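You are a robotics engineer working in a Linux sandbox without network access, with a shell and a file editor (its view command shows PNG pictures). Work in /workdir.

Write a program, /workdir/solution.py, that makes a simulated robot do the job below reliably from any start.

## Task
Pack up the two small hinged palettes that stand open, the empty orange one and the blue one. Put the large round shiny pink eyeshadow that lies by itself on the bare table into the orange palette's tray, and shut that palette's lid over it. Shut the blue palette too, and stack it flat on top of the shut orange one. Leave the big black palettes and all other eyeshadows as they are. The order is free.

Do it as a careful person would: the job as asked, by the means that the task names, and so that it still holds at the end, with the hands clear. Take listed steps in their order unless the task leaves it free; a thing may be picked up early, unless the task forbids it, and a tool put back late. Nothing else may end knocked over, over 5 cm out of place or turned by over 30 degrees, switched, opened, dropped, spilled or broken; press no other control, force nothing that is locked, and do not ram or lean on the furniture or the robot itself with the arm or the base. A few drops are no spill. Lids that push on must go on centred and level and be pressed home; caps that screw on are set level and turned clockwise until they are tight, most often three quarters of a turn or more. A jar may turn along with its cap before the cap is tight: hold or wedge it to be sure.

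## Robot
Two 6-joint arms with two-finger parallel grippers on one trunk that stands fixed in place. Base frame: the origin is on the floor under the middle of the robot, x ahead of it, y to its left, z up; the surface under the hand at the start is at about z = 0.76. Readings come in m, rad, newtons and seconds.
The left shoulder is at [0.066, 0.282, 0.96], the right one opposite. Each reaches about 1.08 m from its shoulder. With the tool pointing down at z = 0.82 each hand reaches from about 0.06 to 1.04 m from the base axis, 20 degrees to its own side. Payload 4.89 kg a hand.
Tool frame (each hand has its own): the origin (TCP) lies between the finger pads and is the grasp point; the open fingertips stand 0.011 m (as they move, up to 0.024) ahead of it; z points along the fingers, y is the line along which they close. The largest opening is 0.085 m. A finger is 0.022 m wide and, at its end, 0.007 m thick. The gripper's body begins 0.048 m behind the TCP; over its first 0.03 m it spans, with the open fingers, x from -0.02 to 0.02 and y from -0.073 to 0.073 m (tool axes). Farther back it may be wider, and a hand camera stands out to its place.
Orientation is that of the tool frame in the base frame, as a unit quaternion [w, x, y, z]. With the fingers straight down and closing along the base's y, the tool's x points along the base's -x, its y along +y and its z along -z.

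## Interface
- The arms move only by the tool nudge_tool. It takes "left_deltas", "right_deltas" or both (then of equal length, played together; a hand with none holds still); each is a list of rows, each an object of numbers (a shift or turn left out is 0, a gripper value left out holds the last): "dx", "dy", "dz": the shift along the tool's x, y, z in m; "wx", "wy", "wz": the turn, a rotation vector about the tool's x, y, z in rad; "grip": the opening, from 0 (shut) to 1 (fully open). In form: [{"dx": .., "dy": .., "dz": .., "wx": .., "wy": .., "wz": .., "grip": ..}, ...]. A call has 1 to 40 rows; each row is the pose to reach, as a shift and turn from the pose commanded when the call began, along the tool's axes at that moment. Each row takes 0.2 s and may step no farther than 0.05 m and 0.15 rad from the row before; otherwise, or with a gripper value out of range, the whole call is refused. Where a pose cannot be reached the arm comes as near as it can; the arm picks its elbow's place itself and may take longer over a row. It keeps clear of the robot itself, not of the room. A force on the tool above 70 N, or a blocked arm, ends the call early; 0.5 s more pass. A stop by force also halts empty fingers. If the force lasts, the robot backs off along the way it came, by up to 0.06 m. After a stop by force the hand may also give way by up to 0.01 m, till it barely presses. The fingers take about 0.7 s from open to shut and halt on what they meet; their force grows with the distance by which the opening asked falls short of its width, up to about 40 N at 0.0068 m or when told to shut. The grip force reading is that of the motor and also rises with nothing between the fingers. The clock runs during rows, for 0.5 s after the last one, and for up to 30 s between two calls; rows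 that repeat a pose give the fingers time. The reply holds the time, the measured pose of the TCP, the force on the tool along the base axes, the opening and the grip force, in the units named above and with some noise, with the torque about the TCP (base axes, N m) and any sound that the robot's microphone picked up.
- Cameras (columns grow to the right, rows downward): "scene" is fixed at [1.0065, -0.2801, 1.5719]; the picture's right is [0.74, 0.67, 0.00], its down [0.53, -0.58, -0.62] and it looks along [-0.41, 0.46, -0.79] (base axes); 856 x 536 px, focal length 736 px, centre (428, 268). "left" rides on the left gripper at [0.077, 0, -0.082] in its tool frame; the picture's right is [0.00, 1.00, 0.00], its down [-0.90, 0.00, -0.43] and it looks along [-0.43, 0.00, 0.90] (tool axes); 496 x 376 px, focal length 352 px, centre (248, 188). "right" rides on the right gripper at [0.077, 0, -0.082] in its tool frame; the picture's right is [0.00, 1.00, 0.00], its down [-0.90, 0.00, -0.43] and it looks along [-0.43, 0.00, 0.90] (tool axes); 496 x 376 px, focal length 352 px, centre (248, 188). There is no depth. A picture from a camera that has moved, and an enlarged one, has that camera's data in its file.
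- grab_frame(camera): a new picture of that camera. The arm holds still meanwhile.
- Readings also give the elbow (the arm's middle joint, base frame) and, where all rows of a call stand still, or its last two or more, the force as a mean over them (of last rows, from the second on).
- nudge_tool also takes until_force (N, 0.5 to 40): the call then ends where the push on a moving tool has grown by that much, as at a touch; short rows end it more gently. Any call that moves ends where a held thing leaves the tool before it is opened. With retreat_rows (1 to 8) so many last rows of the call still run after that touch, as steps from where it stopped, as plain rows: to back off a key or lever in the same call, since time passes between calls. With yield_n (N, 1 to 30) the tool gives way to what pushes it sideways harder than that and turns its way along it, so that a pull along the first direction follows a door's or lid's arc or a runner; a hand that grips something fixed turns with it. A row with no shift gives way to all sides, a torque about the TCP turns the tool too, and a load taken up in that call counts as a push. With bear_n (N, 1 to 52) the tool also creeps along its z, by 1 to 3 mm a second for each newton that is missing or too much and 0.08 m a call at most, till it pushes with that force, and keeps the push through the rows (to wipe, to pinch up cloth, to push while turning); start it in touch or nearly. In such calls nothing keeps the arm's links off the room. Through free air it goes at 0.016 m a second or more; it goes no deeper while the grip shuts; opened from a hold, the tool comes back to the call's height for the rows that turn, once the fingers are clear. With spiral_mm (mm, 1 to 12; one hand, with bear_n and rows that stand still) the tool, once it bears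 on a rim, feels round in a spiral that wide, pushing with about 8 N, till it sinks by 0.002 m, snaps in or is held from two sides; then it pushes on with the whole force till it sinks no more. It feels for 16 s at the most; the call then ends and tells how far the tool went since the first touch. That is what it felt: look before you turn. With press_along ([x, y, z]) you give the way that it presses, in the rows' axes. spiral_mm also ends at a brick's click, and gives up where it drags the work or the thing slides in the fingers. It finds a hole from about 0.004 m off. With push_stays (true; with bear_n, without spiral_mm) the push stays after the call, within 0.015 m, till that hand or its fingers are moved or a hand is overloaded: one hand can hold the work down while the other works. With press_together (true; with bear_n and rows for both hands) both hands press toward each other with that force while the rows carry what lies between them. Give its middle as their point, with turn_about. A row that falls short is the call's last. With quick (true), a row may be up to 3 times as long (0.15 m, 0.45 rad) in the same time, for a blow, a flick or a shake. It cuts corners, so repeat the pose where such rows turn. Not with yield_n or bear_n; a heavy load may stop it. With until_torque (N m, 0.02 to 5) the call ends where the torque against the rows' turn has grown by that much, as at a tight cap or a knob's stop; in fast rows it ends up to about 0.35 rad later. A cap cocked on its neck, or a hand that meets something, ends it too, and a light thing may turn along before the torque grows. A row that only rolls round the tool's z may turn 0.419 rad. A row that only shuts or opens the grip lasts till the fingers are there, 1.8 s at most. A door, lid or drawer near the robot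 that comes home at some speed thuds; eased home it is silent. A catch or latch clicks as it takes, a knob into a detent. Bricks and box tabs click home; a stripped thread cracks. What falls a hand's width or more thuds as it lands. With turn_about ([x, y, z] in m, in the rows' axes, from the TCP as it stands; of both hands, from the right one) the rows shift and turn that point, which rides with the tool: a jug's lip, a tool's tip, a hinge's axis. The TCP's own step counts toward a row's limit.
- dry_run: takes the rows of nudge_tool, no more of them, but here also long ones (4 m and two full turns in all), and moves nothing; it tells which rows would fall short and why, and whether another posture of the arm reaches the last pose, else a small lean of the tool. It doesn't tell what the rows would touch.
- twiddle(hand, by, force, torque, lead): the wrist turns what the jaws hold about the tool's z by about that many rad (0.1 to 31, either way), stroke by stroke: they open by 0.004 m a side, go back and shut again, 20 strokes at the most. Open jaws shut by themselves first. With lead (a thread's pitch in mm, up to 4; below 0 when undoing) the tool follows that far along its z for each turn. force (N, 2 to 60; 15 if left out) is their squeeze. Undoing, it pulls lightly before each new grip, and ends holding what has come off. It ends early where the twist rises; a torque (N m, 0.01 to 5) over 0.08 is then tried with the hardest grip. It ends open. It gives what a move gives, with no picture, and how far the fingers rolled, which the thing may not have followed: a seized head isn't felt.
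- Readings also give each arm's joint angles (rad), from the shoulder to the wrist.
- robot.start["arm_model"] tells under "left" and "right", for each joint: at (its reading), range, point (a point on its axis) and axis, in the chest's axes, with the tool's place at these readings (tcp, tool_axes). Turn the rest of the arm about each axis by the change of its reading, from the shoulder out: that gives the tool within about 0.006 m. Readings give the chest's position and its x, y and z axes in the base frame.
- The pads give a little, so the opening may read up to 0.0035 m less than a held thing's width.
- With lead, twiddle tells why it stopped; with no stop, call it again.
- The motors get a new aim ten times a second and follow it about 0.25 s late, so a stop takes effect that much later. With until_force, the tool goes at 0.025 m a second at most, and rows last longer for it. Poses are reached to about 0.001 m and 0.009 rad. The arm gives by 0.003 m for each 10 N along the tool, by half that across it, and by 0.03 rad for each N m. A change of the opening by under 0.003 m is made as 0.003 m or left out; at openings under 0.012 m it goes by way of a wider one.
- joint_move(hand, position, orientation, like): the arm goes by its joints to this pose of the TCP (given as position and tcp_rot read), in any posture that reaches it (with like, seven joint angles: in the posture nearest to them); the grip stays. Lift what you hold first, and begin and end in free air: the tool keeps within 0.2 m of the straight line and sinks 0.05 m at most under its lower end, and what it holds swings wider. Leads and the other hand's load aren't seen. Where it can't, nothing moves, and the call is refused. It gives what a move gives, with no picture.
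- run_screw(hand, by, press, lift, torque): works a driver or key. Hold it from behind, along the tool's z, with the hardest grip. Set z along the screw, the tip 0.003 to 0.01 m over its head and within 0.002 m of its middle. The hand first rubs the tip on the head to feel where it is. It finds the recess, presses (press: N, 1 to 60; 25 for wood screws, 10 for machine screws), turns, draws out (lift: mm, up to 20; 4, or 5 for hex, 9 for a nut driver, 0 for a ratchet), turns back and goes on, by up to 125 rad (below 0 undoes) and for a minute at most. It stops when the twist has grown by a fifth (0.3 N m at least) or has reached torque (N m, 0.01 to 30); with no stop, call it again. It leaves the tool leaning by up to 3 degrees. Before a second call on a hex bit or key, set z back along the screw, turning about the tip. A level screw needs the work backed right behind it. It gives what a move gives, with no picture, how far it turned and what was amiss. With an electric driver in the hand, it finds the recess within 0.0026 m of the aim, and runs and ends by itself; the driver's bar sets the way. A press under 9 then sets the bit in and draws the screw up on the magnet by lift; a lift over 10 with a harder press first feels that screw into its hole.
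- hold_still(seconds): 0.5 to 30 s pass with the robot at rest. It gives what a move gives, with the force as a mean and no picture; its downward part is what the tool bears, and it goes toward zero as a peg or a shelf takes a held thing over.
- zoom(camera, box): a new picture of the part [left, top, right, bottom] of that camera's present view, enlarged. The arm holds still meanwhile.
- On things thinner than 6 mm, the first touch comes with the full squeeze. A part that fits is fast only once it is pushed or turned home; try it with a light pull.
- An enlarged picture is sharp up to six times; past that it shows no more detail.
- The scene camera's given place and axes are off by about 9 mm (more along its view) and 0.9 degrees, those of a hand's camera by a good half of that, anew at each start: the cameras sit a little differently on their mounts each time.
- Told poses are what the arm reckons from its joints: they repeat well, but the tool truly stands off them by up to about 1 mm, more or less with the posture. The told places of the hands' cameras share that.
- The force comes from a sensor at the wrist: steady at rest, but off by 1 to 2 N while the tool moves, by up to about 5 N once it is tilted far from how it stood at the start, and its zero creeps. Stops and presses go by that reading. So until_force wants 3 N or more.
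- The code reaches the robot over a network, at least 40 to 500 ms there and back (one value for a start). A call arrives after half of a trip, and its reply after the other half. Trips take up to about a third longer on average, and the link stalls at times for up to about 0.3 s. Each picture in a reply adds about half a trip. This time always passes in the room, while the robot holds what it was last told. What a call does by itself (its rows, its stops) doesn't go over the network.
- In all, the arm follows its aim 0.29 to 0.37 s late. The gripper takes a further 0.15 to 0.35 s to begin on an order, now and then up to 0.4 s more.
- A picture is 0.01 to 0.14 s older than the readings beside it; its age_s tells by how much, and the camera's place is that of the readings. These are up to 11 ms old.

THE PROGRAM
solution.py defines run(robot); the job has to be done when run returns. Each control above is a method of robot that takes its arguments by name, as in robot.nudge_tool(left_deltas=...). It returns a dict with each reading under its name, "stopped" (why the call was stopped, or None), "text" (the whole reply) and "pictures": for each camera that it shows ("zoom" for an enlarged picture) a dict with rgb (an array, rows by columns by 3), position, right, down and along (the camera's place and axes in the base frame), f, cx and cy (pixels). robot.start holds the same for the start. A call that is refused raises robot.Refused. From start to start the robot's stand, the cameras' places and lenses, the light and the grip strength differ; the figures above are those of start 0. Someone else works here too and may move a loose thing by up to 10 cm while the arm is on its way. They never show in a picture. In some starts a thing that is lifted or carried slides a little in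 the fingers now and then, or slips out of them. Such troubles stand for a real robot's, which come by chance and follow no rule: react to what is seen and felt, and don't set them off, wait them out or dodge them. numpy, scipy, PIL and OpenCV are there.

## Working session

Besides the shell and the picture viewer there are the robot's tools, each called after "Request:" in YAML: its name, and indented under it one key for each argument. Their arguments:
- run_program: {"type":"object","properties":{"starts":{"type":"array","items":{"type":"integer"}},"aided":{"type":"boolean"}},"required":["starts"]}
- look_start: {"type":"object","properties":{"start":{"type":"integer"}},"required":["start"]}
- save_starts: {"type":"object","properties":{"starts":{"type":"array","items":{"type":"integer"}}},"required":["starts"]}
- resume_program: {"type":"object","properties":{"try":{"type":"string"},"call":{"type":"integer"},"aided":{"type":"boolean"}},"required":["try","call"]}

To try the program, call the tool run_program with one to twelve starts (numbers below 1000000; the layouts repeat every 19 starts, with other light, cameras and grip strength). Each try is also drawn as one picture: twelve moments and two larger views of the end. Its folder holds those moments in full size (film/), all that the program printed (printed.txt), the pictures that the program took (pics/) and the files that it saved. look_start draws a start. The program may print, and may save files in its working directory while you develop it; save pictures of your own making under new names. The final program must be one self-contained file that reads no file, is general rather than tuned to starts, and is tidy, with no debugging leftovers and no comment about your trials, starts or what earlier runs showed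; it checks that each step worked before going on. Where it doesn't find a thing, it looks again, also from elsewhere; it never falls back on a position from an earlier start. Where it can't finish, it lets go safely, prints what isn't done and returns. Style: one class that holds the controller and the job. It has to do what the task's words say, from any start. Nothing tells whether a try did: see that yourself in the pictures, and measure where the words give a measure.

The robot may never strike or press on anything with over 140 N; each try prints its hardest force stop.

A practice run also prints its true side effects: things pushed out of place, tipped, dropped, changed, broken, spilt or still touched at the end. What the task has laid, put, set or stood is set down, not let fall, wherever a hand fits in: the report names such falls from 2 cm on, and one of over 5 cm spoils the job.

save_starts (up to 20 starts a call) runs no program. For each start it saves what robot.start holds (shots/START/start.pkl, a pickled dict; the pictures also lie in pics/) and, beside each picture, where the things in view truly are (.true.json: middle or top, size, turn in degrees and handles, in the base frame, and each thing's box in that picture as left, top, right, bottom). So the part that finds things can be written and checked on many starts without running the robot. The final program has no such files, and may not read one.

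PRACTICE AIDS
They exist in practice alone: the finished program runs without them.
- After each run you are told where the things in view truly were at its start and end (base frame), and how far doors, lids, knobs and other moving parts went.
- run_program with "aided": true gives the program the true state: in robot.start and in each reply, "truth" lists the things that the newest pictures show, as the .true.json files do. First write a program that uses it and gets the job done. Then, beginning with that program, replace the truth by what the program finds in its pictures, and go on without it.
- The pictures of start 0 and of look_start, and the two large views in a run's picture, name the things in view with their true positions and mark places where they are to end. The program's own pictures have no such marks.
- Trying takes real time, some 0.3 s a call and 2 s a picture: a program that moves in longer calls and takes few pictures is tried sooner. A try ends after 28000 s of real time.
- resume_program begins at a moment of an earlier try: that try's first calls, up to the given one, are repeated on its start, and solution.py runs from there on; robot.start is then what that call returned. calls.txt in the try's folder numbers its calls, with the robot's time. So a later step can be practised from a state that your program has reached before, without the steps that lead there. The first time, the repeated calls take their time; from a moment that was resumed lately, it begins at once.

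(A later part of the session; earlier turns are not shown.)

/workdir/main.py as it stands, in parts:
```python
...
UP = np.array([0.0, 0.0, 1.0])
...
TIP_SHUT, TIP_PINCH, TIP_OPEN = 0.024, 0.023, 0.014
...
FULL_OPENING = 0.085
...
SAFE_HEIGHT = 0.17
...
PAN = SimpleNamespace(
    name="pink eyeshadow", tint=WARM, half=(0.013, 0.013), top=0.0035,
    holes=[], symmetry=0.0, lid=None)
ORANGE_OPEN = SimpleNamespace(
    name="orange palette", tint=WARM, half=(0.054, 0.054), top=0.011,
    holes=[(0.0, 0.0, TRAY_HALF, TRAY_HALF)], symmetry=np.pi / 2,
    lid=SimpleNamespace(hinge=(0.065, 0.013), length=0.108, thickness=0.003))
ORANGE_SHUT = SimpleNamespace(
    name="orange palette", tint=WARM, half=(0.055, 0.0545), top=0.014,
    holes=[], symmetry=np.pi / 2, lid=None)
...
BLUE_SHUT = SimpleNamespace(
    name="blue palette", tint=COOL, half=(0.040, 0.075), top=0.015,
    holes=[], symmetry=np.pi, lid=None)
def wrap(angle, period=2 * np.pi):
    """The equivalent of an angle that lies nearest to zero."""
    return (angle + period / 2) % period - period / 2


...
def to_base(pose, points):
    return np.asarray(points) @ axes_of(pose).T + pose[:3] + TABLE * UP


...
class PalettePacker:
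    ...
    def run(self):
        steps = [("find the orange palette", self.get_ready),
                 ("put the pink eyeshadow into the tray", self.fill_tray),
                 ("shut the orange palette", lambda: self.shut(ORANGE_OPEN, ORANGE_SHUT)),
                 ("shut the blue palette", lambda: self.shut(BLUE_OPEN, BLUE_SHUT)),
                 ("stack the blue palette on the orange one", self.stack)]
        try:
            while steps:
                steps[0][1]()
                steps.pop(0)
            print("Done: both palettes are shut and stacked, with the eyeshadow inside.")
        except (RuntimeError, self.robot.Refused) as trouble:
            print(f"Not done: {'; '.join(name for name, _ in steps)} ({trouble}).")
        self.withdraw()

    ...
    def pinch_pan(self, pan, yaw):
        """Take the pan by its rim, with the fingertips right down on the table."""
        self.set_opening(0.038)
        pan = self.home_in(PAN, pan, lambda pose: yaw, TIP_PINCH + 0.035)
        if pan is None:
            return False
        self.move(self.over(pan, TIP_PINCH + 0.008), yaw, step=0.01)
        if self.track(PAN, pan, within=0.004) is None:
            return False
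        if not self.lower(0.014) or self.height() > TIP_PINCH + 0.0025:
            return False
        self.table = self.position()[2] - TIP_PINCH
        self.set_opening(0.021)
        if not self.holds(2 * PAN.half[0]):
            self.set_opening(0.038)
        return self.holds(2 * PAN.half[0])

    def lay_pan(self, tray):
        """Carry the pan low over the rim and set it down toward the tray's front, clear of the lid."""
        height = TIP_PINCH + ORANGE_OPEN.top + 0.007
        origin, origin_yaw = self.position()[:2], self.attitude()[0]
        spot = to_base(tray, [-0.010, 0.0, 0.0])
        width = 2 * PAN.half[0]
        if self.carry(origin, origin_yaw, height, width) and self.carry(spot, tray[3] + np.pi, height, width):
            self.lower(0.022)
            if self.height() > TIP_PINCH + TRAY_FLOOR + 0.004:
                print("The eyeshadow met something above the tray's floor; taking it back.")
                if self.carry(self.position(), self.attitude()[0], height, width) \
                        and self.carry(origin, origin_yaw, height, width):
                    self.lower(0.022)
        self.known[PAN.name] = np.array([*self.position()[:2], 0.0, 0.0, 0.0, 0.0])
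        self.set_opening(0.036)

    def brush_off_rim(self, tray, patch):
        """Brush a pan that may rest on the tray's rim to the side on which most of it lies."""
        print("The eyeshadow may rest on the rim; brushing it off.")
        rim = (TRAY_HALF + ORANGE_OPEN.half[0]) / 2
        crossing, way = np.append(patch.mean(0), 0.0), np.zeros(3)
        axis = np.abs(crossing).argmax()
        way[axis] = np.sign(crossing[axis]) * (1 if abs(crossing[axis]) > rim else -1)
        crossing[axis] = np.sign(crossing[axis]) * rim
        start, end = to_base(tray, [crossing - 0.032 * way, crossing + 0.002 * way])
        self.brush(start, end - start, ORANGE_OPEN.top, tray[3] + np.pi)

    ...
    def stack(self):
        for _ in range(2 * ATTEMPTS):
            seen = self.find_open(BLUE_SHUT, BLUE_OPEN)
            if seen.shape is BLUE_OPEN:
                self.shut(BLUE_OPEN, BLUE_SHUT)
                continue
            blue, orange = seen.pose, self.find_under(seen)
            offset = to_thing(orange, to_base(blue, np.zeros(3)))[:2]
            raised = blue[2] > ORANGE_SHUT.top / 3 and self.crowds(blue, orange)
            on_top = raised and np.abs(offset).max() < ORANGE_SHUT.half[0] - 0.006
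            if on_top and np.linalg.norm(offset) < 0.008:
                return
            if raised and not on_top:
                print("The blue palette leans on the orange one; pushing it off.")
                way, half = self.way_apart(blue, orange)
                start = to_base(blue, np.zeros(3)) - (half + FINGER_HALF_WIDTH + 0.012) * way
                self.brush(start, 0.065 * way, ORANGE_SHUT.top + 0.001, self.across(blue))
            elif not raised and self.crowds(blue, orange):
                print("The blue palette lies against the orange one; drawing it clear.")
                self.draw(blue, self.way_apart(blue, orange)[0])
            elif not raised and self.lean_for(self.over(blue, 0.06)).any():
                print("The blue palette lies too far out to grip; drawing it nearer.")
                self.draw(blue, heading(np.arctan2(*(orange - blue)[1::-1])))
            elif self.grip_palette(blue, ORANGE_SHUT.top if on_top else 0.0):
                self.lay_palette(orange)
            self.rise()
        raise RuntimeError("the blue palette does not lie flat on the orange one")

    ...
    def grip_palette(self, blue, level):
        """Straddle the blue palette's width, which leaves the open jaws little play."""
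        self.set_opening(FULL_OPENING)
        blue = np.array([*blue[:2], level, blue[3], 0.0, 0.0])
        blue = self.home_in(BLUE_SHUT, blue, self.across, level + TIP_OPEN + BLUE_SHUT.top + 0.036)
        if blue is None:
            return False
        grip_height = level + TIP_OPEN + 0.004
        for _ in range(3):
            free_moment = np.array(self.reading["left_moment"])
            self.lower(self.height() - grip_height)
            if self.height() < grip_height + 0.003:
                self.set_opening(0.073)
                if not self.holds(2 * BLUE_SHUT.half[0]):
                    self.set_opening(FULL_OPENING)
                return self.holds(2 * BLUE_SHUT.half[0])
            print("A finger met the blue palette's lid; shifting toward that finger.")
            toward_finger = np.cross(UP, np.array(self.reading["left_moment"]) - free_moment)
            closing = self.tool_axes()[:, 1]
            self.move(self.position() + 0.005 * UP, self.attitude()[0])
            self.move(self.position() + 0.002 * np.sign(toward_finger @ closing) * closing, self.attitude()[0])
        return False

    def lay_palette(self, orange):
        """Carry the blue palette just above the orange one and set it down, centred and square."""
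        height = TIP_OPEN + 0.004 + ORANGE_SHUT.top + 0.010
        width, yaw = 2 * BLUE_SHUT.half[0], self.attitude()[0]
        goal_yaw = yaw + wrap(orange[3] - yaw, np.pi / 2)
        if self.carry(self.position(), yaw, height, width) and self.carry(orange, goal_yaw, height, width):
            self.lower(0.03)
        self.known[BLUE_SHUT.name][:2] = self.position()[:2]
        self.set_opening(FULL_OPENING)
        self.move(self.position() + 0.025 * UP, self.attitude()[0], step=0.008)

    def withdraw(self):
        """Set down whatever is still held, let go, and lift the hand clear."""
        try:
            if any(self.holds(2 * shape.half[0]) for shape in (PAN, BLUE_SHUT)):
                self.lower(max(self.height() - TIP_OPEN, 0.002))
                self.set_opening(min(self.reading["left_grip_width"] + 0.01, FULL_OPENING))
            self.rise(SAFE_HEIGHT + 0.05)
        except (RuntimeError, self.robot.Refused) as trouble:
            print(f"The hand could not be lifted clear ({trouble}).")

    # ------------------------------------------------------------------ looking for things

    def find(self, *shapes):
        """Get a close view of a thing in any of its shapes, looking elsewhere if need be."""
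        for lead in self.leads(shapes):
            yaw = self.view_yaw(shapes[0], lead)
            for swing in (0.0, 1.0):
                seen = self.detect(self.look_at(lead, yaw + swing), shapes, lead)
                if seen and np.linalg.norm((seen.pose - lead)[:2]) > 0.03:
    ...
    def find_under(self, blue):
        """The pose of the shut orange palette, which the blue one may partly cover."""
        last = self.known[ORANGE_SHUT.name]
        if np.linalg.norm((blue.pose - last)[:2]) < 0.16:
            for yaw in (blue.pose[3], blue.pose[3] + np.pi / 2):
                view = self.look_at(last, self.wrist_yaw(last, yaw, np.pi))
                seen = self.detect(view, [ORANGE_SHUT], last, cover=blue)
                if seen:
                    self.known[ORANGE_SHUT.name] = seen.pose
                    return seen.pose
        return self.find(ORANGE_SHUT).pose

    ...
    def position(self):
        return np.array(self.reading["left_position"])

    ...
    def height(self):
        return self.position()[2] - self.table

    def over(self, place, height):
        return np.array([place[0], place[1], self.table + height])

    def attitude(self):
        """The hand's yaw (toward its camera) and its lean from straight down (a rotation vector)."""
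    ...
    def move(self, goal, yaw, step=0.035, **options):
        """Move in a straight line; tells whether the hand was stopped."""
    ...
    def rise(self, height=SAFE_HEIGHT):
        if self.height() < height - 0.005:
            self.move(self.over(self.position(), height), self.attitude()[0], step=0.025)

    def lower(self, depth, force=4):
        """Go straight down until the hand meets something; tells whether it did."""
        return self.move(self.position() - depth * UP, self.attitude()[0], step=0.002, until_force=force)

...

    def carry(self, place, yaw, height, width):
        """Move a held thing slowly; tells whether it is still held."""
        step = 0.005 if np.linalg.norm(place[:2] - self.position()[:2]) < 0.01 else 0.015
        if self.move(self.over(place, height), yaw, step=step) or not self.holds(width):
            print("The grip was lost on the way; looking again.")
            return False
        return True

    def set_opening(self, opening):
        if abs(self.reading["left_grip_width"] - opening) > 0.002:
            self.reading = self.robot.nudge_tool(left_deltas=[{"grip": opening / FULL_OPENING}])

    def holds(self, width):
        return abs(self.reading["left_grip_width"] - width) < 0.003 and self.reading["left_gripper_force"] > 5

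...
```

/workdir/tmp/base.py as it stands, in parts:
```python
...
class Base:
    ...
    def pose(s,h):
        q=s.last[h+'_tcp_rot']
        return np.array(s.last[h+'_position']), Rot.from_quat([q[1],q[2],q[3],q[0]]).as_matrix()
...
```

```bash
cd /workdir && python3 - <<'EOF'
s=open('main.py').read()
a=s.index("    def lay_pan(self"); b=s.index("    def brush_off_rim(")
s=s[:a]+'''    def lay_pan(self, tray):
        """Carry the pan low over the rim and set it down just in front of the tray's middle."""
        spot = self.over(to_base(tray, [-0.010, 0.0, 0.0]), TIP_PINCH + ORANGE_OPEN.top + 0.007)
        self.carry(PAN, spot, tray[3] + np.pi)
        self.set_down(PAN)

'''+s[b:]
a=s.index("    def lay_palette(self"); b=s.index("    # ------------------------------------------------------------------ looking for things")
s=s[:a]+'''    def lay_palette(self, orange):
        """Carry the blue palette just above the orange one and set it down, centred and square."""
        yaw = self.attitude()[0]
        spot = self.over(orange, TIP_OPEN + 0.004 + ORANGE_SHUT.top + 0.010)
        self.carry(BLUE_SHUT, spot, yaw + wrap(orange[3] - yaw, np.pi / 2))
        self.set_down(BLUE_SHUT)

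    def withdraw(self):
        """Set down whatever is still held, and lift the hand clear."""
        try:
            for shape in filter(self.holds, (PAN, BLUE_SHUT)):
                self.set_down(shape)
            self.rise(SAFE_HEIGHT + 0.05)
        except self.robot.Refused as trouble:
            print(f"The hand could not be lifted clear ({trouble}).")

'''+s[b:]
a=s.index("    def carry(self"); b=s.index("    def set_opening(")
s=s[:a]+'''    def carry(self, shape, goal, yaw):
        """Lift a held thing to the goal's height and take it there slowly, for as long as it is held."""
        lifted = np.append(self.position()[:2], goal[2])
        for point, point_yaw, step in ((lifted, self.attitude()[0], 0.005), (goal, yaw, 0.015)):
            if self.move(point, point_yaw, step=step) or not self.holds(shape):
                print(f"The {shape.name} did not come all the way; looking again.")
                return

    def set_down(self, shape):
        """Lower the thing, if it is still held, until it rests; let go and draw the fingers off it."""
        if self.holds(shape):
            self.lower(self.height() - TIP_OPEN)
        self.known[shape.name][:2] = self.position()[:2]
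        self.set_opening(min(2 * shape.half[0] + 0.010, FULL_OPENING))
        self.move(self.position() + 0.025 * UP, self.attitude()[0], step=0.008)

'''+s[b:]
s=s.replace("self.holds(2 * PAN.half[0])","self.holds(PAN)").replace("self.holds(2 * BLUE_SHUT.half[0])","self.holds(BLUE_SHUT)")
s=s.replace('''    def holds(self, width):
        return abs(self.reading["left_grip_width"] - width) < 0.003 and self.reading["left_gripper_force"] > 5''','''    def holds(self, shape):
        fits = abs(self.reading["left_grip_width"] - 2 * shape.half[0]) < 0.003
        return fits and self.reading["left_gripper_force"] > 5''')
s=s.replace("for yaw in (blue.pose[3], blue.pose[3] + np.pi / 2):","for yaw in (blue.pose[3] + np.pi / 2, blue.pose[3]):")
s=s.replace("blue[2] > ORANGE_SHUT.top / 3 and","blue[2] > 0.4 * ORANGE_SHUT.top and")
s=s.replace("except (RuntimeError, self.robot.Refused) as trouble:","except (RuntimeError, ValueError, self.robot.Refused) as trouble:")
open('main.py','w').write(s)
EOF
python3 -m pyflakes main.py 2>&1 | head; python3 -c "import main"; cp main.py solution.py
```

```text
python3.13: No module named pyflakes
```

Request:
run_program:
  starts: [101,102,103,104,105,106,107,108]

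```text
start 101: the program ran to its end; ended at 241 s after 134 calls; force stops 0; side effects: none; picture: runs/014_start101/film.png
truly, at the start (base frame, m): round salmon metallic eyeshadow middle [0.643, -0.134, 0.762], turned -135.0 degrees; nine-pan palette top [0.735, 0.0, 0.764], turned -45.0 degrees; nine-pan palette lid middle [0.78, 0.045, 0.827], turned to 88.0 degrees (shut 0.0, open 180.0); ocean palette lid middle [0.933, 0.197, 0.809], turned to 100.1 degrees (shut 0.0, open 150.0); ocean palette middle [0.898, 0.163, 0.765], turned -135.0 degrees; nine-pan palette middle [0.735, 0.0, 0.765], turned -135.0 degrees; release button of the pan lifter middle [0.718, -0.293, 0.88], slid to -0.0 (shut 0.0, open 0.01); face cloth middle [0.46, -0.286, 0.763], its own corners [[0.463, -0.137, 0.763], [0.315, -0.277, 0.763], [0.455, -0.427, 0.763], [0.603, -0.287, 0.764]], 100% lying open; magnetic pan lifter middle [0.718, -0.293, 0.822], turned -135.0 degrees; shader brush middle [0.618, -0.408, 0.784], turned -45.0 degrees; lifter stand middle [0.718, -0.293, 0.782], turned -135.0 degrees; blending brush middle [0.6, -0.426, 0.784], turned -45.0 degrees; brush rest middle [0.608, -0.417, 0.773], turned -135.0 degrees; swatch tile middle [0.675, -0.364, 0.763], turned -135.0 degrees; nine-pan palette spine middle [0.777, 0.042, 0.766], turned to 46.0 degrees (shut 0.0, open 90.0)
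truly, at the end (base frame, m): nine-pan palette top [0.735, 0.0, 0.764], turned -45.0 degrees; nine-pan palette lid middle [0.735, 0.0, 0.773], turned to -0.0 degrees (shut 0.0, open 180.0); ocean palette lid middle [0.737, 0.0, 0.787], turned to -0.0 degrees (shut 0.0, open 150.0); ocean palette middle [0.737, 0.0, 0.779], turned -135.0 degrees; nine-pan palette middle [0.735, 0.0, 0.765], turned -135.0 degrees; nine-pan palette spine middle [0.774, 0.039, 0.768], turned to 90.0 degrees (shut 0.0, open 90.0); round olive shimmer eyeshadow middle [0.885, -0.111, 0.766], turned -135.0 degrees; round olive satin eyeshadow middle [0.906, -0.094, 0.766], turned -135.0 degrees; square fern green matte eyeshadow middle [0.922, -0.073, 0.766], turned -135.0 degrees; round khaki glitter eyeshadow middle [0.903, -0.13, 0.766], turned -135.0 degrees; round jade satin eyeshadow middle [0.947, -0.061, 0.766], turned -135.0 degrees; square moss matte eyeshadow middle [0.927, -0.115, 0.766], turned -126.0 degrees; round mustard satin eyeshadow middle [0.958, -0.036, 0.766], turned -135.0 degrees; round leaf green satin eyeshadow middle [0.941, -0.092, 0.766], turned -135.0 degrees; round olive metallic eyeshadow middle [0.922, -0.149, 0.766], turned -135.0 degrees; round chartreuse shimmer eyeshadow middle [0.977, -0.018, 0.766], turned -135.0 degrees
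truly, parts that move: nine-pan palette lid turns from 0 (shut) to 180 (open) degrees: 88 at the start, -0 to 88.5 on the way, -0 at the end; ocean palette lid turns from 0 (shut) to 150 (open) degrees: 100.1 at the start, -0 to 100.1 on the way, -0 at the end; release button of the pan lifter slides from 0 (shut) to 10 (open) mm: -0 at the start, -0 to -0 on the way, -0 at the end; nine-pan palette spine turns from 0 (shut) to 90 (open) degrees: 46 at the start, 45.8 to 90 on the way, 90 at the end
The blue palette did not come all the way; looking again.
The blue palette did not come all the way; looking again.
The blue palette lies against the orange one; drawing it clear.
Done: both palettes are shut and stacked, with the eyeshadow inside.

start 102: the program ran to its end; ended at 152 s after 83 calls; force stops 0; side effects: none; picture: runs/014_start102/film.png
truly, at the start (base frame, m): round salmon metallic eyeshadow middle [0.573, -0.134, 0.762], turned -135.0 degrees; nine-pan palette top [0.665, 0.0, 0.764], turned -45.0 degrees; nine-pan palette lid middle [0.709, 0.045, 0.827], turned to 88.0 degrees (shut 0.0, open 180.0); ocean palette lid middle [0.862, 0.197, 0.809], turned to 100.1 degrees (shut 0.0, open 150.0); ocean palette middle [0.827, 0.163, 0.765], turned -135.0 degrees; nine-pan palette middle [0.665, 0.0, 0.765], turned -135.0 degrees; release button of the pan lifter middle [0.647, -0.293, 0.88], slid to -0.0 (shut 0.0, open 0.01); magnetic pan lifter middle [0.647, -0.293, 0.822], turned -135.0 degrees; lifter stand middle [0.647, -0.293, 0.782], turned -135.0 degrees; face cloth middle [0.389, -0.286, 0.763], its own corners [[0.392, -0.137, 0.763], [0.244, -0.277, 0.763], [0.384, -0.427, 0.763], [0.532, -0.287, 0.764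]], 100% lying open; shader brush middle [0.547, -0.408, 0.784], turned -45.0 degrees; swatch tile middle [0.605, -0.364, 0.763], turned -135.0 degrees; blending brush middle [0.529, -0.426, 0.784], turned -45.0 degrees; brush rest middle [0.537, -0.417, 0.773], turned -135.0 degrees; button of the alcohol mister middle [0.771, -0.467, 0.883], slid to -0.0 (shut 0.0, open 0.006)
truly, at the end (base frame, m): nine-pan palette top [0.665, 0.0, 0.764], turned -45.0 degrees; nine-pan palette lid middle [0.665, 0.0, 0.773], turned to -0.0 degrees (shut 0.0, open 180.0); ocean palette lid middle [0.666, 0.002, 0.787], turned to -0.0 degrees (shut 0.0, open 150.0); ocean palette middle [0.666, 0.002, 0.779], turned -135.0 degrees; nine-pan palette middle [0.665, 0.0, 0.765], turned -135.0 degrees; nine-pan palette spine middle [0.704, 0.039, 0.768], turned to 90.0 degrees (shut 0.0, open 90.0); round olive shimmer eyeshadow middle [0.814, -0.111, 0.766], turned -135.0 degrees; round olive satin eyeshadow middle [0.835, -0.094, 0.766], turned -135.0 degrees; square fern green matte eyeshadow middle [0.851, -0.073, 0.766], turned -135.0 degrees; round khaki glitter eyeshadow middle [0.832, -0.13, 0.766], turned -135.0 degrees; round jade satin eyeshadow middle [0.877, -0.061, 0.766], turned -135.0 degrees; square moss matte eyeshadow middle [0.856, -0.115, 0.766], turned -126.0 degrees; round mustard satin eyeshadow middle [0.887, -0.036, 0.766], turned -135.0 degrees; round leaf green satin eyeshadow middle [0.87, -0.092, 0.766], turned -135.0 degrees; release button of the pan lifter middle [0.647, -0.293, 0.88], slid to -0.0 (shut 0.0, open 0.01); round olive metallic eyeshadow middle [0.851, -0.149, 0.766], turned -135.0 degrees
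truly, parts that move: nine-pan palette lid turns from 0 (shut) to 180 (open) degrees: 88 at the start, -0 to 88.5 on the way, -0 at the end; ocean palette lid turns from 0 (shut) to 150 (open) degrees: 100.1 at the start, -0 to 100.1 on the way, -0 at the end; release button of the pan lifter slides from 0 (shut) to 10 (open) mm: -0 at the start, -0 to -0 on the way, -0 at the end; button of the alcohol mister slides from 0 (shut) to 6 (open) mm: -0 at the start, -0 to -0 on the way, -0 at the end; nine-pan palette spine turns from 0 (shut) to 90 (open) degrees: 46 at the start, 45.8 to 90 on the way, 90 at the end
Done: both palettes are shut and stacked, with the eyeshadow inside.

start 103: the program ran to its end; ended at 178 s after 97 calls; force stops 0; side effects: none; picture: runs/014_start103/film.png
truly, at the start (base frame, m): round salmon metallic eyeshadow middle [0.608, -0.17, 0.762], turned -135.0 degrees; nine-pan palette top [0.7, -0.035, 0.764], turned -45.0 degrees; nine-pan palette lid middle [0.745, 0.009, 0.827], turned to 88.0 degrees (shut 0.0, open 180.0); ocean palette lid middle [0.897, 0.162, 0.809], turned to 100.1 degrees (shut 0.0, open 150.0); ocean palette middle [0.863, 0.127, 0.765], turned -135.0 degrees; nine-pan palette middle [0.7, -0.035, 0.765], turned -135.0 degrees; release button of the pan lifter middle [0.682, -0.329, 0.88], slid to -0.0 (shut 0.0, open 0.01); magnetic pan lifter middle [0.682, -0.329, 0.822], turned -135.0 degrees; button of the alcohol mister middle [0.806, -0.502, 0.883], slid to -0.0 (shut 0.0, open 0.006); lifter stand middle [0.682, -0.329, 0.782], turned -135.0 degrees; swatch tile middle [0.64, -0.4, 0.763], turned -135.0 degrees; shader brush middle [0.582, -0.444, 0.784], turned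 -45.0 degrees; alcohol mister middle [0.806, -0.502, 0.817], turned -135.0 degrees; blending brush middle [0.564, -0.462, 0.784], turned -45.0 degrees; brush rest middle [0.573, -0.453, 0.773], turned -135.0 degrees; round khaki glitter eyeshadow middle [0.868, -0.166, 0.766], turned -135.0 degrees
truly, at the end (base frame, m): nine-pan palette top [0.7, -0.035, 0.764], turned -45.0 degrees; nine-pan palette lid middle [0.7, -0.035, 0.773], turned to -0.0 degrees (shut 0.0, open 180.0); ocean palette lid middle [0.701, -0.034, 0.787], turned to -0.0 degrees (shut 0.0, open 150.0); ocean palette middle [0.701, -0.034, 0.779], turned -135.0 degrees; nine-pan palette middle [0.7, -0.035, 0.765], turned -135.0 degrees; nine-pan palette spine middle [0.739, 0.004, 0.768], turned to 90.0 degrees (shut 0.0, open 90.0); round olive shimmer eyeshadow middle [0.85, -0.147, 0.766], turned -135.0 degrees; round olive satin eyeshadow middle [0.87, -0.13, 0.766], turned -135.0 degrees; square fern green matte eyeshadow middle [0.886, -0.108, 0.766], turned -135.0 degrees; round khaki glitter eyeshadow middle [0.868, -0.166, 0.766], turned -135.0 degrees; round jade satin eyeshadow middle [0.912, -0.096, 0.766], turned -135.0 degrees; square moss matte eyeshadow middle [0.892, -0.151, 0.766], turned -126.0 degrees; round mustard satin eyeshadow middle [0.923, -0.072, 0.766], turned -135.0 degrees; round leaf green satin eyeshadow middle [0.906, -0.127, 0.766], turned -135.0 degrees; release button of the pan lifter middle [0.682, -0.329, 0.88], slid to -0.0 (shut 0.0, open 0.01); round olive metallic eyeshadow middle [0.887, -0.184, 0.766], turned -135.0 degrees
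truly, parts that move: nine-pan palette lid turns from 0 (shut) to 180 (open) degrees: 88 at the start, -0 to 88 on the way, -0 at the end; ocean palette lid turns from 0 (shut) to 150 (open) degrees: 100.1 at the start, -0 to 100.1 on the way, -0 at the end; release button of the pan lifter slides from 0 (shut) to 10 (open) mm: -0 at the start, -0 to -0 on the way, -0 at the end; button of the alcohol mister slides from 0 (shut) to 6 (open) mm: -0 at the start, -0 to -0 on the way, -0 at the end; nine-pan palette spine turns from 0 (shut) to 90 (open) degrees: 46 at the start, 46 to 90 on the way, 90 at the end
The pink eyeshadow did not come all the way; looking again.
The eyeshadow may rest on the rim; brushing it off.
Done: both palettes are shut and stacked, with the eyeshadow inside.

start 104: the program ran to its end; ended at 188 s after 94 calls; force stops 0; side effects: none; picture: runs/014_start104/film.png
truly, at the start (base frame, m): round salmon metallic eyeshadow middle [0.573, -0.134, 0.762], turned -135.0 degrees; nine-pan palette top [0.665, 0.0, 0.764], turned -45.0 degrees; nine-pan palette lid middle [0.709, 0.045, 0.827], turned to 88.0 degrees (shut 0.0, open 180.0); ocean palette lid middle [0.862, 0.197, 0.809], turned to 100.1 degrees (shut 0.0, open 150.0); ocean palette middle [0.827, 0.163, 0.765], turned -135.0 degrees; nine-pan palette middle [0.665, 0.0, 0.765], turned -135.0 degrees; release button of the pan lifter middle [0.647, -0.293, 0.88], slid to -0.0 (shut 0.0, open 0.01); magnetic pan lifter middle [0.647, -0.293, 0.822], turned -135.0 degrees; lifter stand middle [0.647, -0.293, 0.782], turned -135.0 degrees; swatch tile middle [0.605, -0.364, 0.763], turned -135.0 degrees; shader brush middle [0.547, -0.408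, 0.784], turned -45.0 degrees; blending brush middle [0.529, -0.426, 0.784], turned -45.0 degrees; brush rest middle [0.537, -0.417, 0.773], turned -135.0 degrees; face cloth middle [0.389, -0.286, 0.763], its own corners [[0.392, -0.137, 0.763], [0.244, -0.277, 0.763], [0.384, -0.427, 0.763], [0.532, -0.287, 0.764]], 100% lying open; round olive shimmer eyeshadow middle [0.814, -0.111, 0.766], turned -135.0 degrees; round khaki glitter eyeshadow middle [0.832, -0.13, 0.766], turned -135.0 degrees
truly, at the end (base frame, m): nine-pan palette top [0.665, 0.0, 0.764], turned -45.0 degrees; nine-pan palette lid middle [0.665, 0.0, 0.773], turned to -0.0 degrees (shut 0.0, open 180.0); ocean palette lid middle [0.667, 0.002, 0.787], turned to -0.0 degrees (shut 0.0, open 150.0); ocean palette middle [0.667, 0.002, 0.779], turned -135.0 degrees; nine-pan palette middle [0.665, 0.0, 0.765], turned -135.0 degrees; nine-pan palette spine middle [0.704, 0.039, 0.768], turned to 90.0 degrees (shut 0.0, open 90.0); round olive shimmer eyeshadow middle [0.814, -0.111, 0.766], turned -135.0 degrees; round olive satin eyeshadow middle [0.835, -0.094, 0.766], turned -135.0 degrees; square fern green matte eyeshadow middle [0.851, -0.073, 0.766], turned -135.0 degrees; round khaki glitter eyeshadow middle [0.832, -0.13, 0.766], turned -135.0 degrees; round jade satin eyeshadow middle [0.877, -0.061, 0.766], turned -135.0 degrees; round mustard satin eyeshadow middle [0.887, -0.036, 0.766], turned -135.0 degrees; square moss matte eyeshadow middle [0.856, -0.115, 0.766], turned -126.0 degrees; round leaf green satin eyeshadow middle [0.87, -0.092, 0.766], turned -135.0 degrees; release button of the pan lifter middle [0.647, -0.293, 0.88], slid to -0.0 (shut 0.0, open 0.01); round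 olive metallic eyeshadow middle [0.851, -0.149, 0.766], turned -135.0 degrees
truly, parts that move: nine-pan palette lid turns from 0 (shut) to 180 (open) degrees: 88 at the start, -0 to 88.2 on the way, -0 at the end; ocean palette lid turns from 0 (shut) to 150 (open) degrees: 100.1 at the start, -0 to 100.1 on the way, -0 at the end; release button of the pan lifter slides from 0 (shut) to 10 (open) mm: -0 at the start, -0 to -0 on the way, -0 at the end; nine-pan palette spine turns from 0 (shut) to 90 (open) degrees: 46 at the start, 45.9 to 90 on the way, 90 at the end
The pink eyeshadow is not where it was; looking again.
Done: both palettes are shut and stacked, with the eyeshadow inside.

start 105: the program ran to its end; ended at 169 s after 81 calls; force stops 0; side effects: none; picture: runs/014_start105/film.png
truly, at the start (base frame, m): round salmon metallic eyeshadow middle [0.608, -0.17, 0.762], turned -135.0 degrees; nine-pan palette top [0.7, -0.035, 0.764], turned -45.0 degrees; nine-pan palette lid middle [0.745, 0.009, 0.827], turned to 88.0 degrees (shut 0.0, open 180.0); ocean palette lid middle [0.897, 0.162, 0.809], turned to 100.1 degrees (shut 0.0, open 150.0); ocean palette middle [0.863, 0.127, 0.765], turned -135.0 degrees; nine-pan palette middle [0.7, -0.035, 0.765], turned -135.0 degrees; release button of the pan lifter middle [0.682, -0.329, 0.88], slid to -0.0 (shut 0.0, open 0.01); magnetic pan lifter middle [0.682, -0.329, 0.822], turned -135.0 degrees; face cloth middle [0.424, -0.321, 0.763], its own corners [[0.427, -0.173, 0.763], [0.279, -0.313, 0.763], [0.42, -0.462, 0.763], [0.568, -0.323, 0.764]], 100% lying open; lifter stand middle [0.682, -0.329, 0.782], turned -135.0 degrees; swatch tile middle [0.64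, -0.4, 0.763], turned -135.0 degrees; shader brush middle [0.582, -0.444, 0.784], turned -45.0 degrees; brush rest middle [0.573, -0.453, 0.773], turned -135.0 degrees; blending brush middle [0.564, -0.462, 0.784], turned -45.0 degrees; nine-pan palette spine middle [0.742, 0.006, 0.766], turned to 46.0 degrees (shut 0.0, open 90.0); round olive shimmer eyeshadow middle [0.85, -0.147, 0.766], turned -135.0 degrees
truly, at the end (base frame, m): nine-pan palette top [0.7, -0.035, 0.764], turned -45.0 degrees; nine-pan palette lid middle [0.7, -0.035, 0.773], turned to -0.0 degrees (shut 0.0, open 180.0); ocean palette lid middle [0.701, -0.034, 0.787], turned to -0.0 degrees (shut 0.0, open 150.0); ocean palette middle [0.701, -0.034, 0.779], turned -135.0 degrees; nine-pan palette middle [0.7, -0.035, 0.765], turned -135.0 degrees; nine-pan palette spine middle [0.739, 0.004, 0.768], turned to 90.0 degrees (shut 0.0, open 90.0); round olive shimmer eyeshadow middle [0.85, -0.147, 0.766], turned -135.0 degrees; round olive satin eyeshadow middle [0.87, -0.13, 0.766], turned -135.0 degrees; square fern green matte eyeshadow middle [0.886, -0.108, 0.766], turned -135.0 degrees; round khaki glitter eyeshadow middle [0.868, -0.166, 0.766], turned -135.0 degrees; round jade satin eyeshadow middle [0.912, -0.096, 0.766], turned -135.0 degrees; square moss matte eyeshadow middle [0.892, -0.151, 0.766], turned -126.0 degrees; round mustard satin eyeshadow middle [0.923, -0.072, 0.766], turned -135.0 degrees; round leaf green satin eyeshadow middle [0.906, -0.127, 0.766], turned -135.0 degrees; release button of the pan lifter middle [0.682, -0.329, 0.88], slid to -0.0 (shut 0.0, open 0.01); round olive metallic eyeshadow middle [0.887, -0.184, 0.766], turned -135.0 degrees
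truly, parts that move: nine-pan palette lid turns from 0 (shut) to 180 (open) degrees: 88 at the start, -0 to 88.4 on the way, -0 at the end; ocean palette lid turns from 0 (shut) to 150 (open) degrees: 100.1 at the start, -0 to 100.1 on the way, -0 at the end; release button of the pan lifter slides from 0 (shut) to 10 (open) mm: -0 at the start, -0 to -0 on the way, -0 at the end; nine-pan palette spine turns from 0 (shut) to 90 (open) degrees: 46 at the start, 45.8 to 90 on the way, 90 at the end; glass of the table mirror turns from 0 (shut) to 60 (open) degrees: -0 at the start, -0 to -0 on the way, -0 at the end
Done: both palettes are shut and stacked, with the eyeshadow inside.

start 106: the program ran to its end; ended at 166 s after 81 calls; force stops 0; side effects: none; picture: runs/014_start106/film.png
truly, at the start (base frame, m): round salmon metallic eyeshadow middle [0.573, -0.134, 0.762], turned -135.0 degrees; nine-pan palette top [0.665, 0.0, 0.764], turned -45.0 degrees; nine-pan palette lid middle [0.709, 0.045, 0.827], turned to 88.0 degrees (shut 0.0, open 180.0); ocean palette lid middle [0.862, 0.197, 0.809], turned to 100.1 degrees (shut 0.0, open 150.0); ocean palette middle [0.827, 0.163, 0.765], turned -135.0 degrees; nine-pan palette middle [0.665, 0.0, 0.765], turned -135.0 degrees; release button of the pan lifter middle [0.647, -0.293, 0.88], slid to -0.0 (shut 0.0, open 0.01); magnetic pan lifter middle [0.647, -0.293, 0.822], turned -135.0 degrees; lifter stand middle [0.647, -0.293, 0.782], turned -135.0 degrees; face cloth middle [0.389, -0.286, 0.763], its own corners [[0.392, -0.137, 0.763], [0.244, -0.277, 0.763], [0.384, -0.427, 0.763], [0.532, -0.287, 0.764]], 100% lying open; swatch tile middle [0.605, -0.364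, 0.763], turned -135.0 degrees; shader brush middle [0.547, -0.408, 0.784], turned -45.0 degrees; brush rest middle [0.537, -0.417, 0.773], turned -135.0 degrees; blending brush middle [0.529, -0.426, 0.784], turned -45.0 degrees; nine-pan palette spine middle [0.706, 0.042, 0.766], turned to 46.0 degrees (shut 0.0, open 90.0); round olive shimmer eyeshadow middle [0.814, -0.111, 0.766], turned -135.0 degrees
truly, at the end (base frame, m): nine-pan palette top [0.665, 0.0, 0.764], turned -45.0 degrees; nine-pan palette lid middle [0.665, 0.0, 0.773], turned to -0.0 degrees (shut 0.0, open 180.0); ocean palette lid middle [0.664, 0.002, 0.787], turned to -0.0 degrees (shut 0.0, open 150.0); ocean palette middle [0.664, 0.002, 0.779], turned -135.0 degrees; nine-pan palette middle [0.665, 0.0, 0.765], turned -135.0 degrees; nine-pan palette spine middle [0.704, 0.039, 0.768], turned to 90.0 degrees (shut 0.0, open 90.0); round olive shimmer eyeshadow middle [0.814, -0.111, 0.766], turned -135.0 degrees; round olive satin eyeshadow middle [0.835, -0.094, 0.766], turned -135.0 degrees; square fern green matte eyeshadow middle [0.851, -0.073, 0.766], turned -135.0 degrees; round khaki glitter eyeshadow middle [0.832, -0.13, 0.766], turned -135.0 degrees; round jade satin eyeshadow middle [0.877, -0.061, 0.766], turned -135.0 degrees; square moss matte eyeshadow middle [0.856, -0.115, 0.766], turned -126.0 degrees; round mustard satin eyeshadow middle [0.887, -0.036, 0.766], turned -135.0 degrees; release button of the pan lifter middle [0.647, -0.293, 0.88], slid to -0.0 (shut 0.0, open 0.01); round leaf green satin eyeshadow middle [0.87, -0.092, 0.766], turned -135.0 degrees; round olive metallic eyeshadow middle [0.851, -0.149, 0.766], turned -135.0 degrees
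truly, parts that move: nine-pan palette lid turns from 0 (shut) to 180 (open) degrees: 88 at the start, -0 to 88.1 on the way, -0 at the end; ocean palette lid turns from 0 (shut) to 150 (open) degrees: 100.1 at the start, -0 to 100.1 on the way, -0 at the end; release button of the pan lifter slides from 0 (shut) to 10 (open) mm: -0 at the start, -0 to -0 on the way, -0 at the end; nine-pan palette spine turns from 0 (shut) to 90 (open) degrees: 46 at the start, 45.9 to 90 on the way, 90 at the end; crocodile grain palette lid turns from 0 (shut) to 180 (open) degrees: 180 at the start, 180 to 180 on the way, 180 at the end
Done: both palettes are shut and stacked, with the eyeshadow inside.

start 107: the program ran to its end; ended at 160 s after 81 calls; force stops 0; side effects: none; picture: runs/014_start107/film.png
truly, at the start (base frame, m): round salmon metallic eyeshadow middle [0.608, -0.17, 0.762], turned -135.0 degrees; nine-pan palette top [0.7, -0.035, 0.764], turned -45.0 degrees; nine-pan palette lid middle [0.745, 0.009, 0.827], turned to 88.0 degrees (shut 0.0, open 180.0); ocean palette lid middle [0.897, 0.162, 0.809], turned to 100.1 degrees (shut 0.0, open 150.0); ocean palette middle [0.863, 0.127, 0.765], turned -135.0 degrees; nine-pan palette middle [0.7, -0.035, 0.765], turned -135.0 degrees; release button of the pan lifter middle [0.682, -0.329, 0.88], slid to -0.0 (shut 0.0, open 0.01); magnetic pan lifter middle [0.682, -0.329, 0.822], turned -135.0 degrees; face cloth middle [0.424, -0.321, 0.763], its own corners [[0.427, -0.173, 0.763], [0.279, -0.313, 0.763], [0.42, -0.462, 0.763], [0.568, -0.323, 0.764]], 100% lying open; lifter stand middle [0.682, -0.329, 0.782], turned -135.0 degrees; shader brush middle [0.582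, -0.444, 0.784], turned -45.0 degrees; swatch tile middle [0.64, -0.4, 0.763], turned -135.0 degrees; blending brush middle [0.564, -0.462, 0.784], turned -45.0 degrees; brush rest middle [0.573, -0.453, 0.773], turned -135.0 degrees; nine-pan palette spine middle [0.742, 0.006, 0.766], turned to 46.0 degrees (shut 0.0, open 90.0)
truly, at the end (base frame, m): nine-pan palette top [0.7, -0.036, 0.764], turned -45.0 degrees; nine-pan palette lid middle [0.7, -0.036, 0.773], turned to -0.0 degrees (shut 0.0, open 180.0); ocean palette lid middle [0.702, -0.034, 0.787], turned to -0.0 degrees (shut 0.0, open 150.0); ocean palette middle [0.702, -0.034, 0.779], turned -135.0 degrees; nine-pan palette middle [0.7, -0.036, 0.765], turned -135.0 degrees; nine-pan palette spine middle [0.74, 0.004, 0.768], turned to 90.0 degrees (shut 0.0, open 90.0); round olive shimmer eyeshadow middle [0.85, -0.147, 0.766], turned -135.0 degrees; round olive satin eyeshadow middle [0.87, -0.13, 0.766], turned -135.0 degrees; square fern green matte eyeshadow middle [0.886, -0.108, 0.766], turned -135.0 degrees; round khaki glitter eyeshadow middle [0.868, -0.166, 0.766], turned -135.0 degrees; round jade satin eyeshadow middle [0.912, -0.096, 0.766], turned -135.0 degrees; square moss matte eyeshadow middle [0.892, -0.151, 0.766], turned -126.0 degrees; round mustard satin eyeshadow middle [0.923, -0.072, 0.766], turned -135.0 degrees; round leaf green satin eyeshadow middle [0.906, -0.127, 0.766], turned -135.0 degrees; release button of the pan lifter middle [0.682, -0.329, 0.88], slid to -0.0 (shut 0.0, open 0.01); round olive metallic eyeshadow middle [0.887, -0.184, 0.766], turned -135.0 degrees
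truly, parts that move: nine-pan palette lid turns from 0 (shut) to 180 (open) degrees: 88 at the start, -0 to 88.5 on the way, -0 at the end; ocean palette lid turns from 0 (shut) to 150 (open) degrees: 100.1 at the start, -0 to 100.1 on the way, -0 at the end; release button of the pan lifter slides from 0 (shut) to 10 (open) mm: -0 at the start, -0 to -0 on the way, -0 at the end; nine-pan palette spine turns from 0 (shut) to 90 (open) degrees: 46 at the start, 45.7 to 90 on the way, 90 at the end
Done: both palettes are shut and stacked, with the eyeshadow inside.

start 108: the program ran to its end; ended at 205 s after 93 calls; force stops 0; side effects: none; picture: runs/014_start108/film.png
truly, at the start (base frame, m): round salmon metallic eyeshadow middle [0.608, -0.17, 0.762], turned -135.0 degrees; nine-pan palette top [0.7, -0.035, 0.764], turned -45.0 degrees; nine-pan palette lid middle [0.745, 0.01, 0.827], turned to 88.0 degrees (shut 0.0, open 180.0); ocean palette lid middle [0.897, 0.162, 0.809], turned to 100.1 degrees (shut 0.0, open 150.0); ocean palette middle [0.863, 0.127, 0.765], turned -135.0 degrees; nine-pan palette middle [0.7, -0.035, 0.765], turned -135.0 degrees; release button of the pan lifter middle [0.682, -0.329, 0.88], slid to -0.0 (shut 0.0, open 0.01); magnetic pan lifter middle [0.682, -0.329, 0.822], turned -135.0 degrees; lifter stand middle [0.682, -0.329, 0.782], turned -135.0 degrees; swatch tile middle [0.64, -0.399, 0.763], turned -135.0 degrees; shader brush middle [0.582, -0.443, 0.784], turned -45.0 degrees; blending brush middle [0.564, -0.462, 0.784], turned -45.0 degrees; brush rest middle [0.573, -0.452, 0.773], turned -135.0 degrees; face cloth middle [0.425, -0.321, 0.763], its own corners [[0.428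, -0.173, 0.763], [0.279, -0.313, 0.763], [0.42, -0.462, 0.763], [0.568, -0.322, 0.764]], 100% lying open; round olive shimmer eyeshadow middle [0.85, -0.146, 0.766], turned -135.0 degrees; round khaki glitter eyeshadow middle [0.868, -0.165, 0.766], turned -135.0 degrees
truly, at the end (base frame, m): nine-pan palette top [0.702, -0.034, 0.764], turned -44.0 degrees; nine-pan palette lid middle [0.702, -0.034, 0.773], turned to -0.0 degrees (shut 0.0, open 180.0); ocean palette lid middle [0.707, -0.031, 0.787], turned to -0.0 degrees (shut 0.0, open 150.0); ocean palette middle [0.707, -0.031, 0.779], turned -134.0 degrees; nine-pan palette middle [0.702, -0.034, 0.765], turned -134.0 degrees; nine-pan palette spine middle [0.741, 0.006, 0.768], turned to 90.0 degrees (shut 0.0, open 90.0); round olive shimmer eyeshadow middle [0.85, -0.146, 0.766], turned -135.0 degrees; round olive satin eyeshadow middle [0.87, -0.13, 0.766], turned -135.0 degrees; square fern green matte eyeshadow middle [0.886, -0.108, 0.766], turned -135.0 degrees; round khaki glitter eyeshadow middle [0.868, -0.165, 0.766], turned -135.0 degrees; round jade satin eyeshadow middle [0.912, -0.096, 0.766], turned -135.0 degrees; square moss matte eyeshadow middle [0.892, -0.151, 0.766], turned -126.0 degrees; round mustard satin eyeshadow middle [0.923, -0.072, 0.766], turned -135.0 degrees; round leaf green satin eyeshadow middle [0.906, -0.127, 0.766], turned -135.0 degrees; release button of the pan lifter middle [0.682, -0.329, 0.88], slid to -0.0 (shut 0.0, open 0.01); round olive metallic eyeshadow middle [0.887, -0.184, 0.766], turned -135.0 degrees
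truly, parts that move: nine-pan palette lid turns from 0 (shut) to 180 (open) degrees: 88 at the start, -0 to 88.2 on the way, -0 at the end; ocean palette lid turns from 0 (shut) to 150 (open) degrees: 100.1 at the start, -0 to 100.1 on the way, -0 at the end; release button of the pan lifter slides from 0 (shut) to 10 (open) mm: -0 at the start, -0 to -0 on the way, -0 at the end; nine-pan palette spine turns from 0 (shut) to 90 (open) degrees: 46 at the start, 45.9 to 90 on the way, 90 at the end
The blue palette is not where it was; looking again.
The blue palette did not come all the way; looking again.
Done: both palettes are shut and stacked, with the eyeshadow inside.
```

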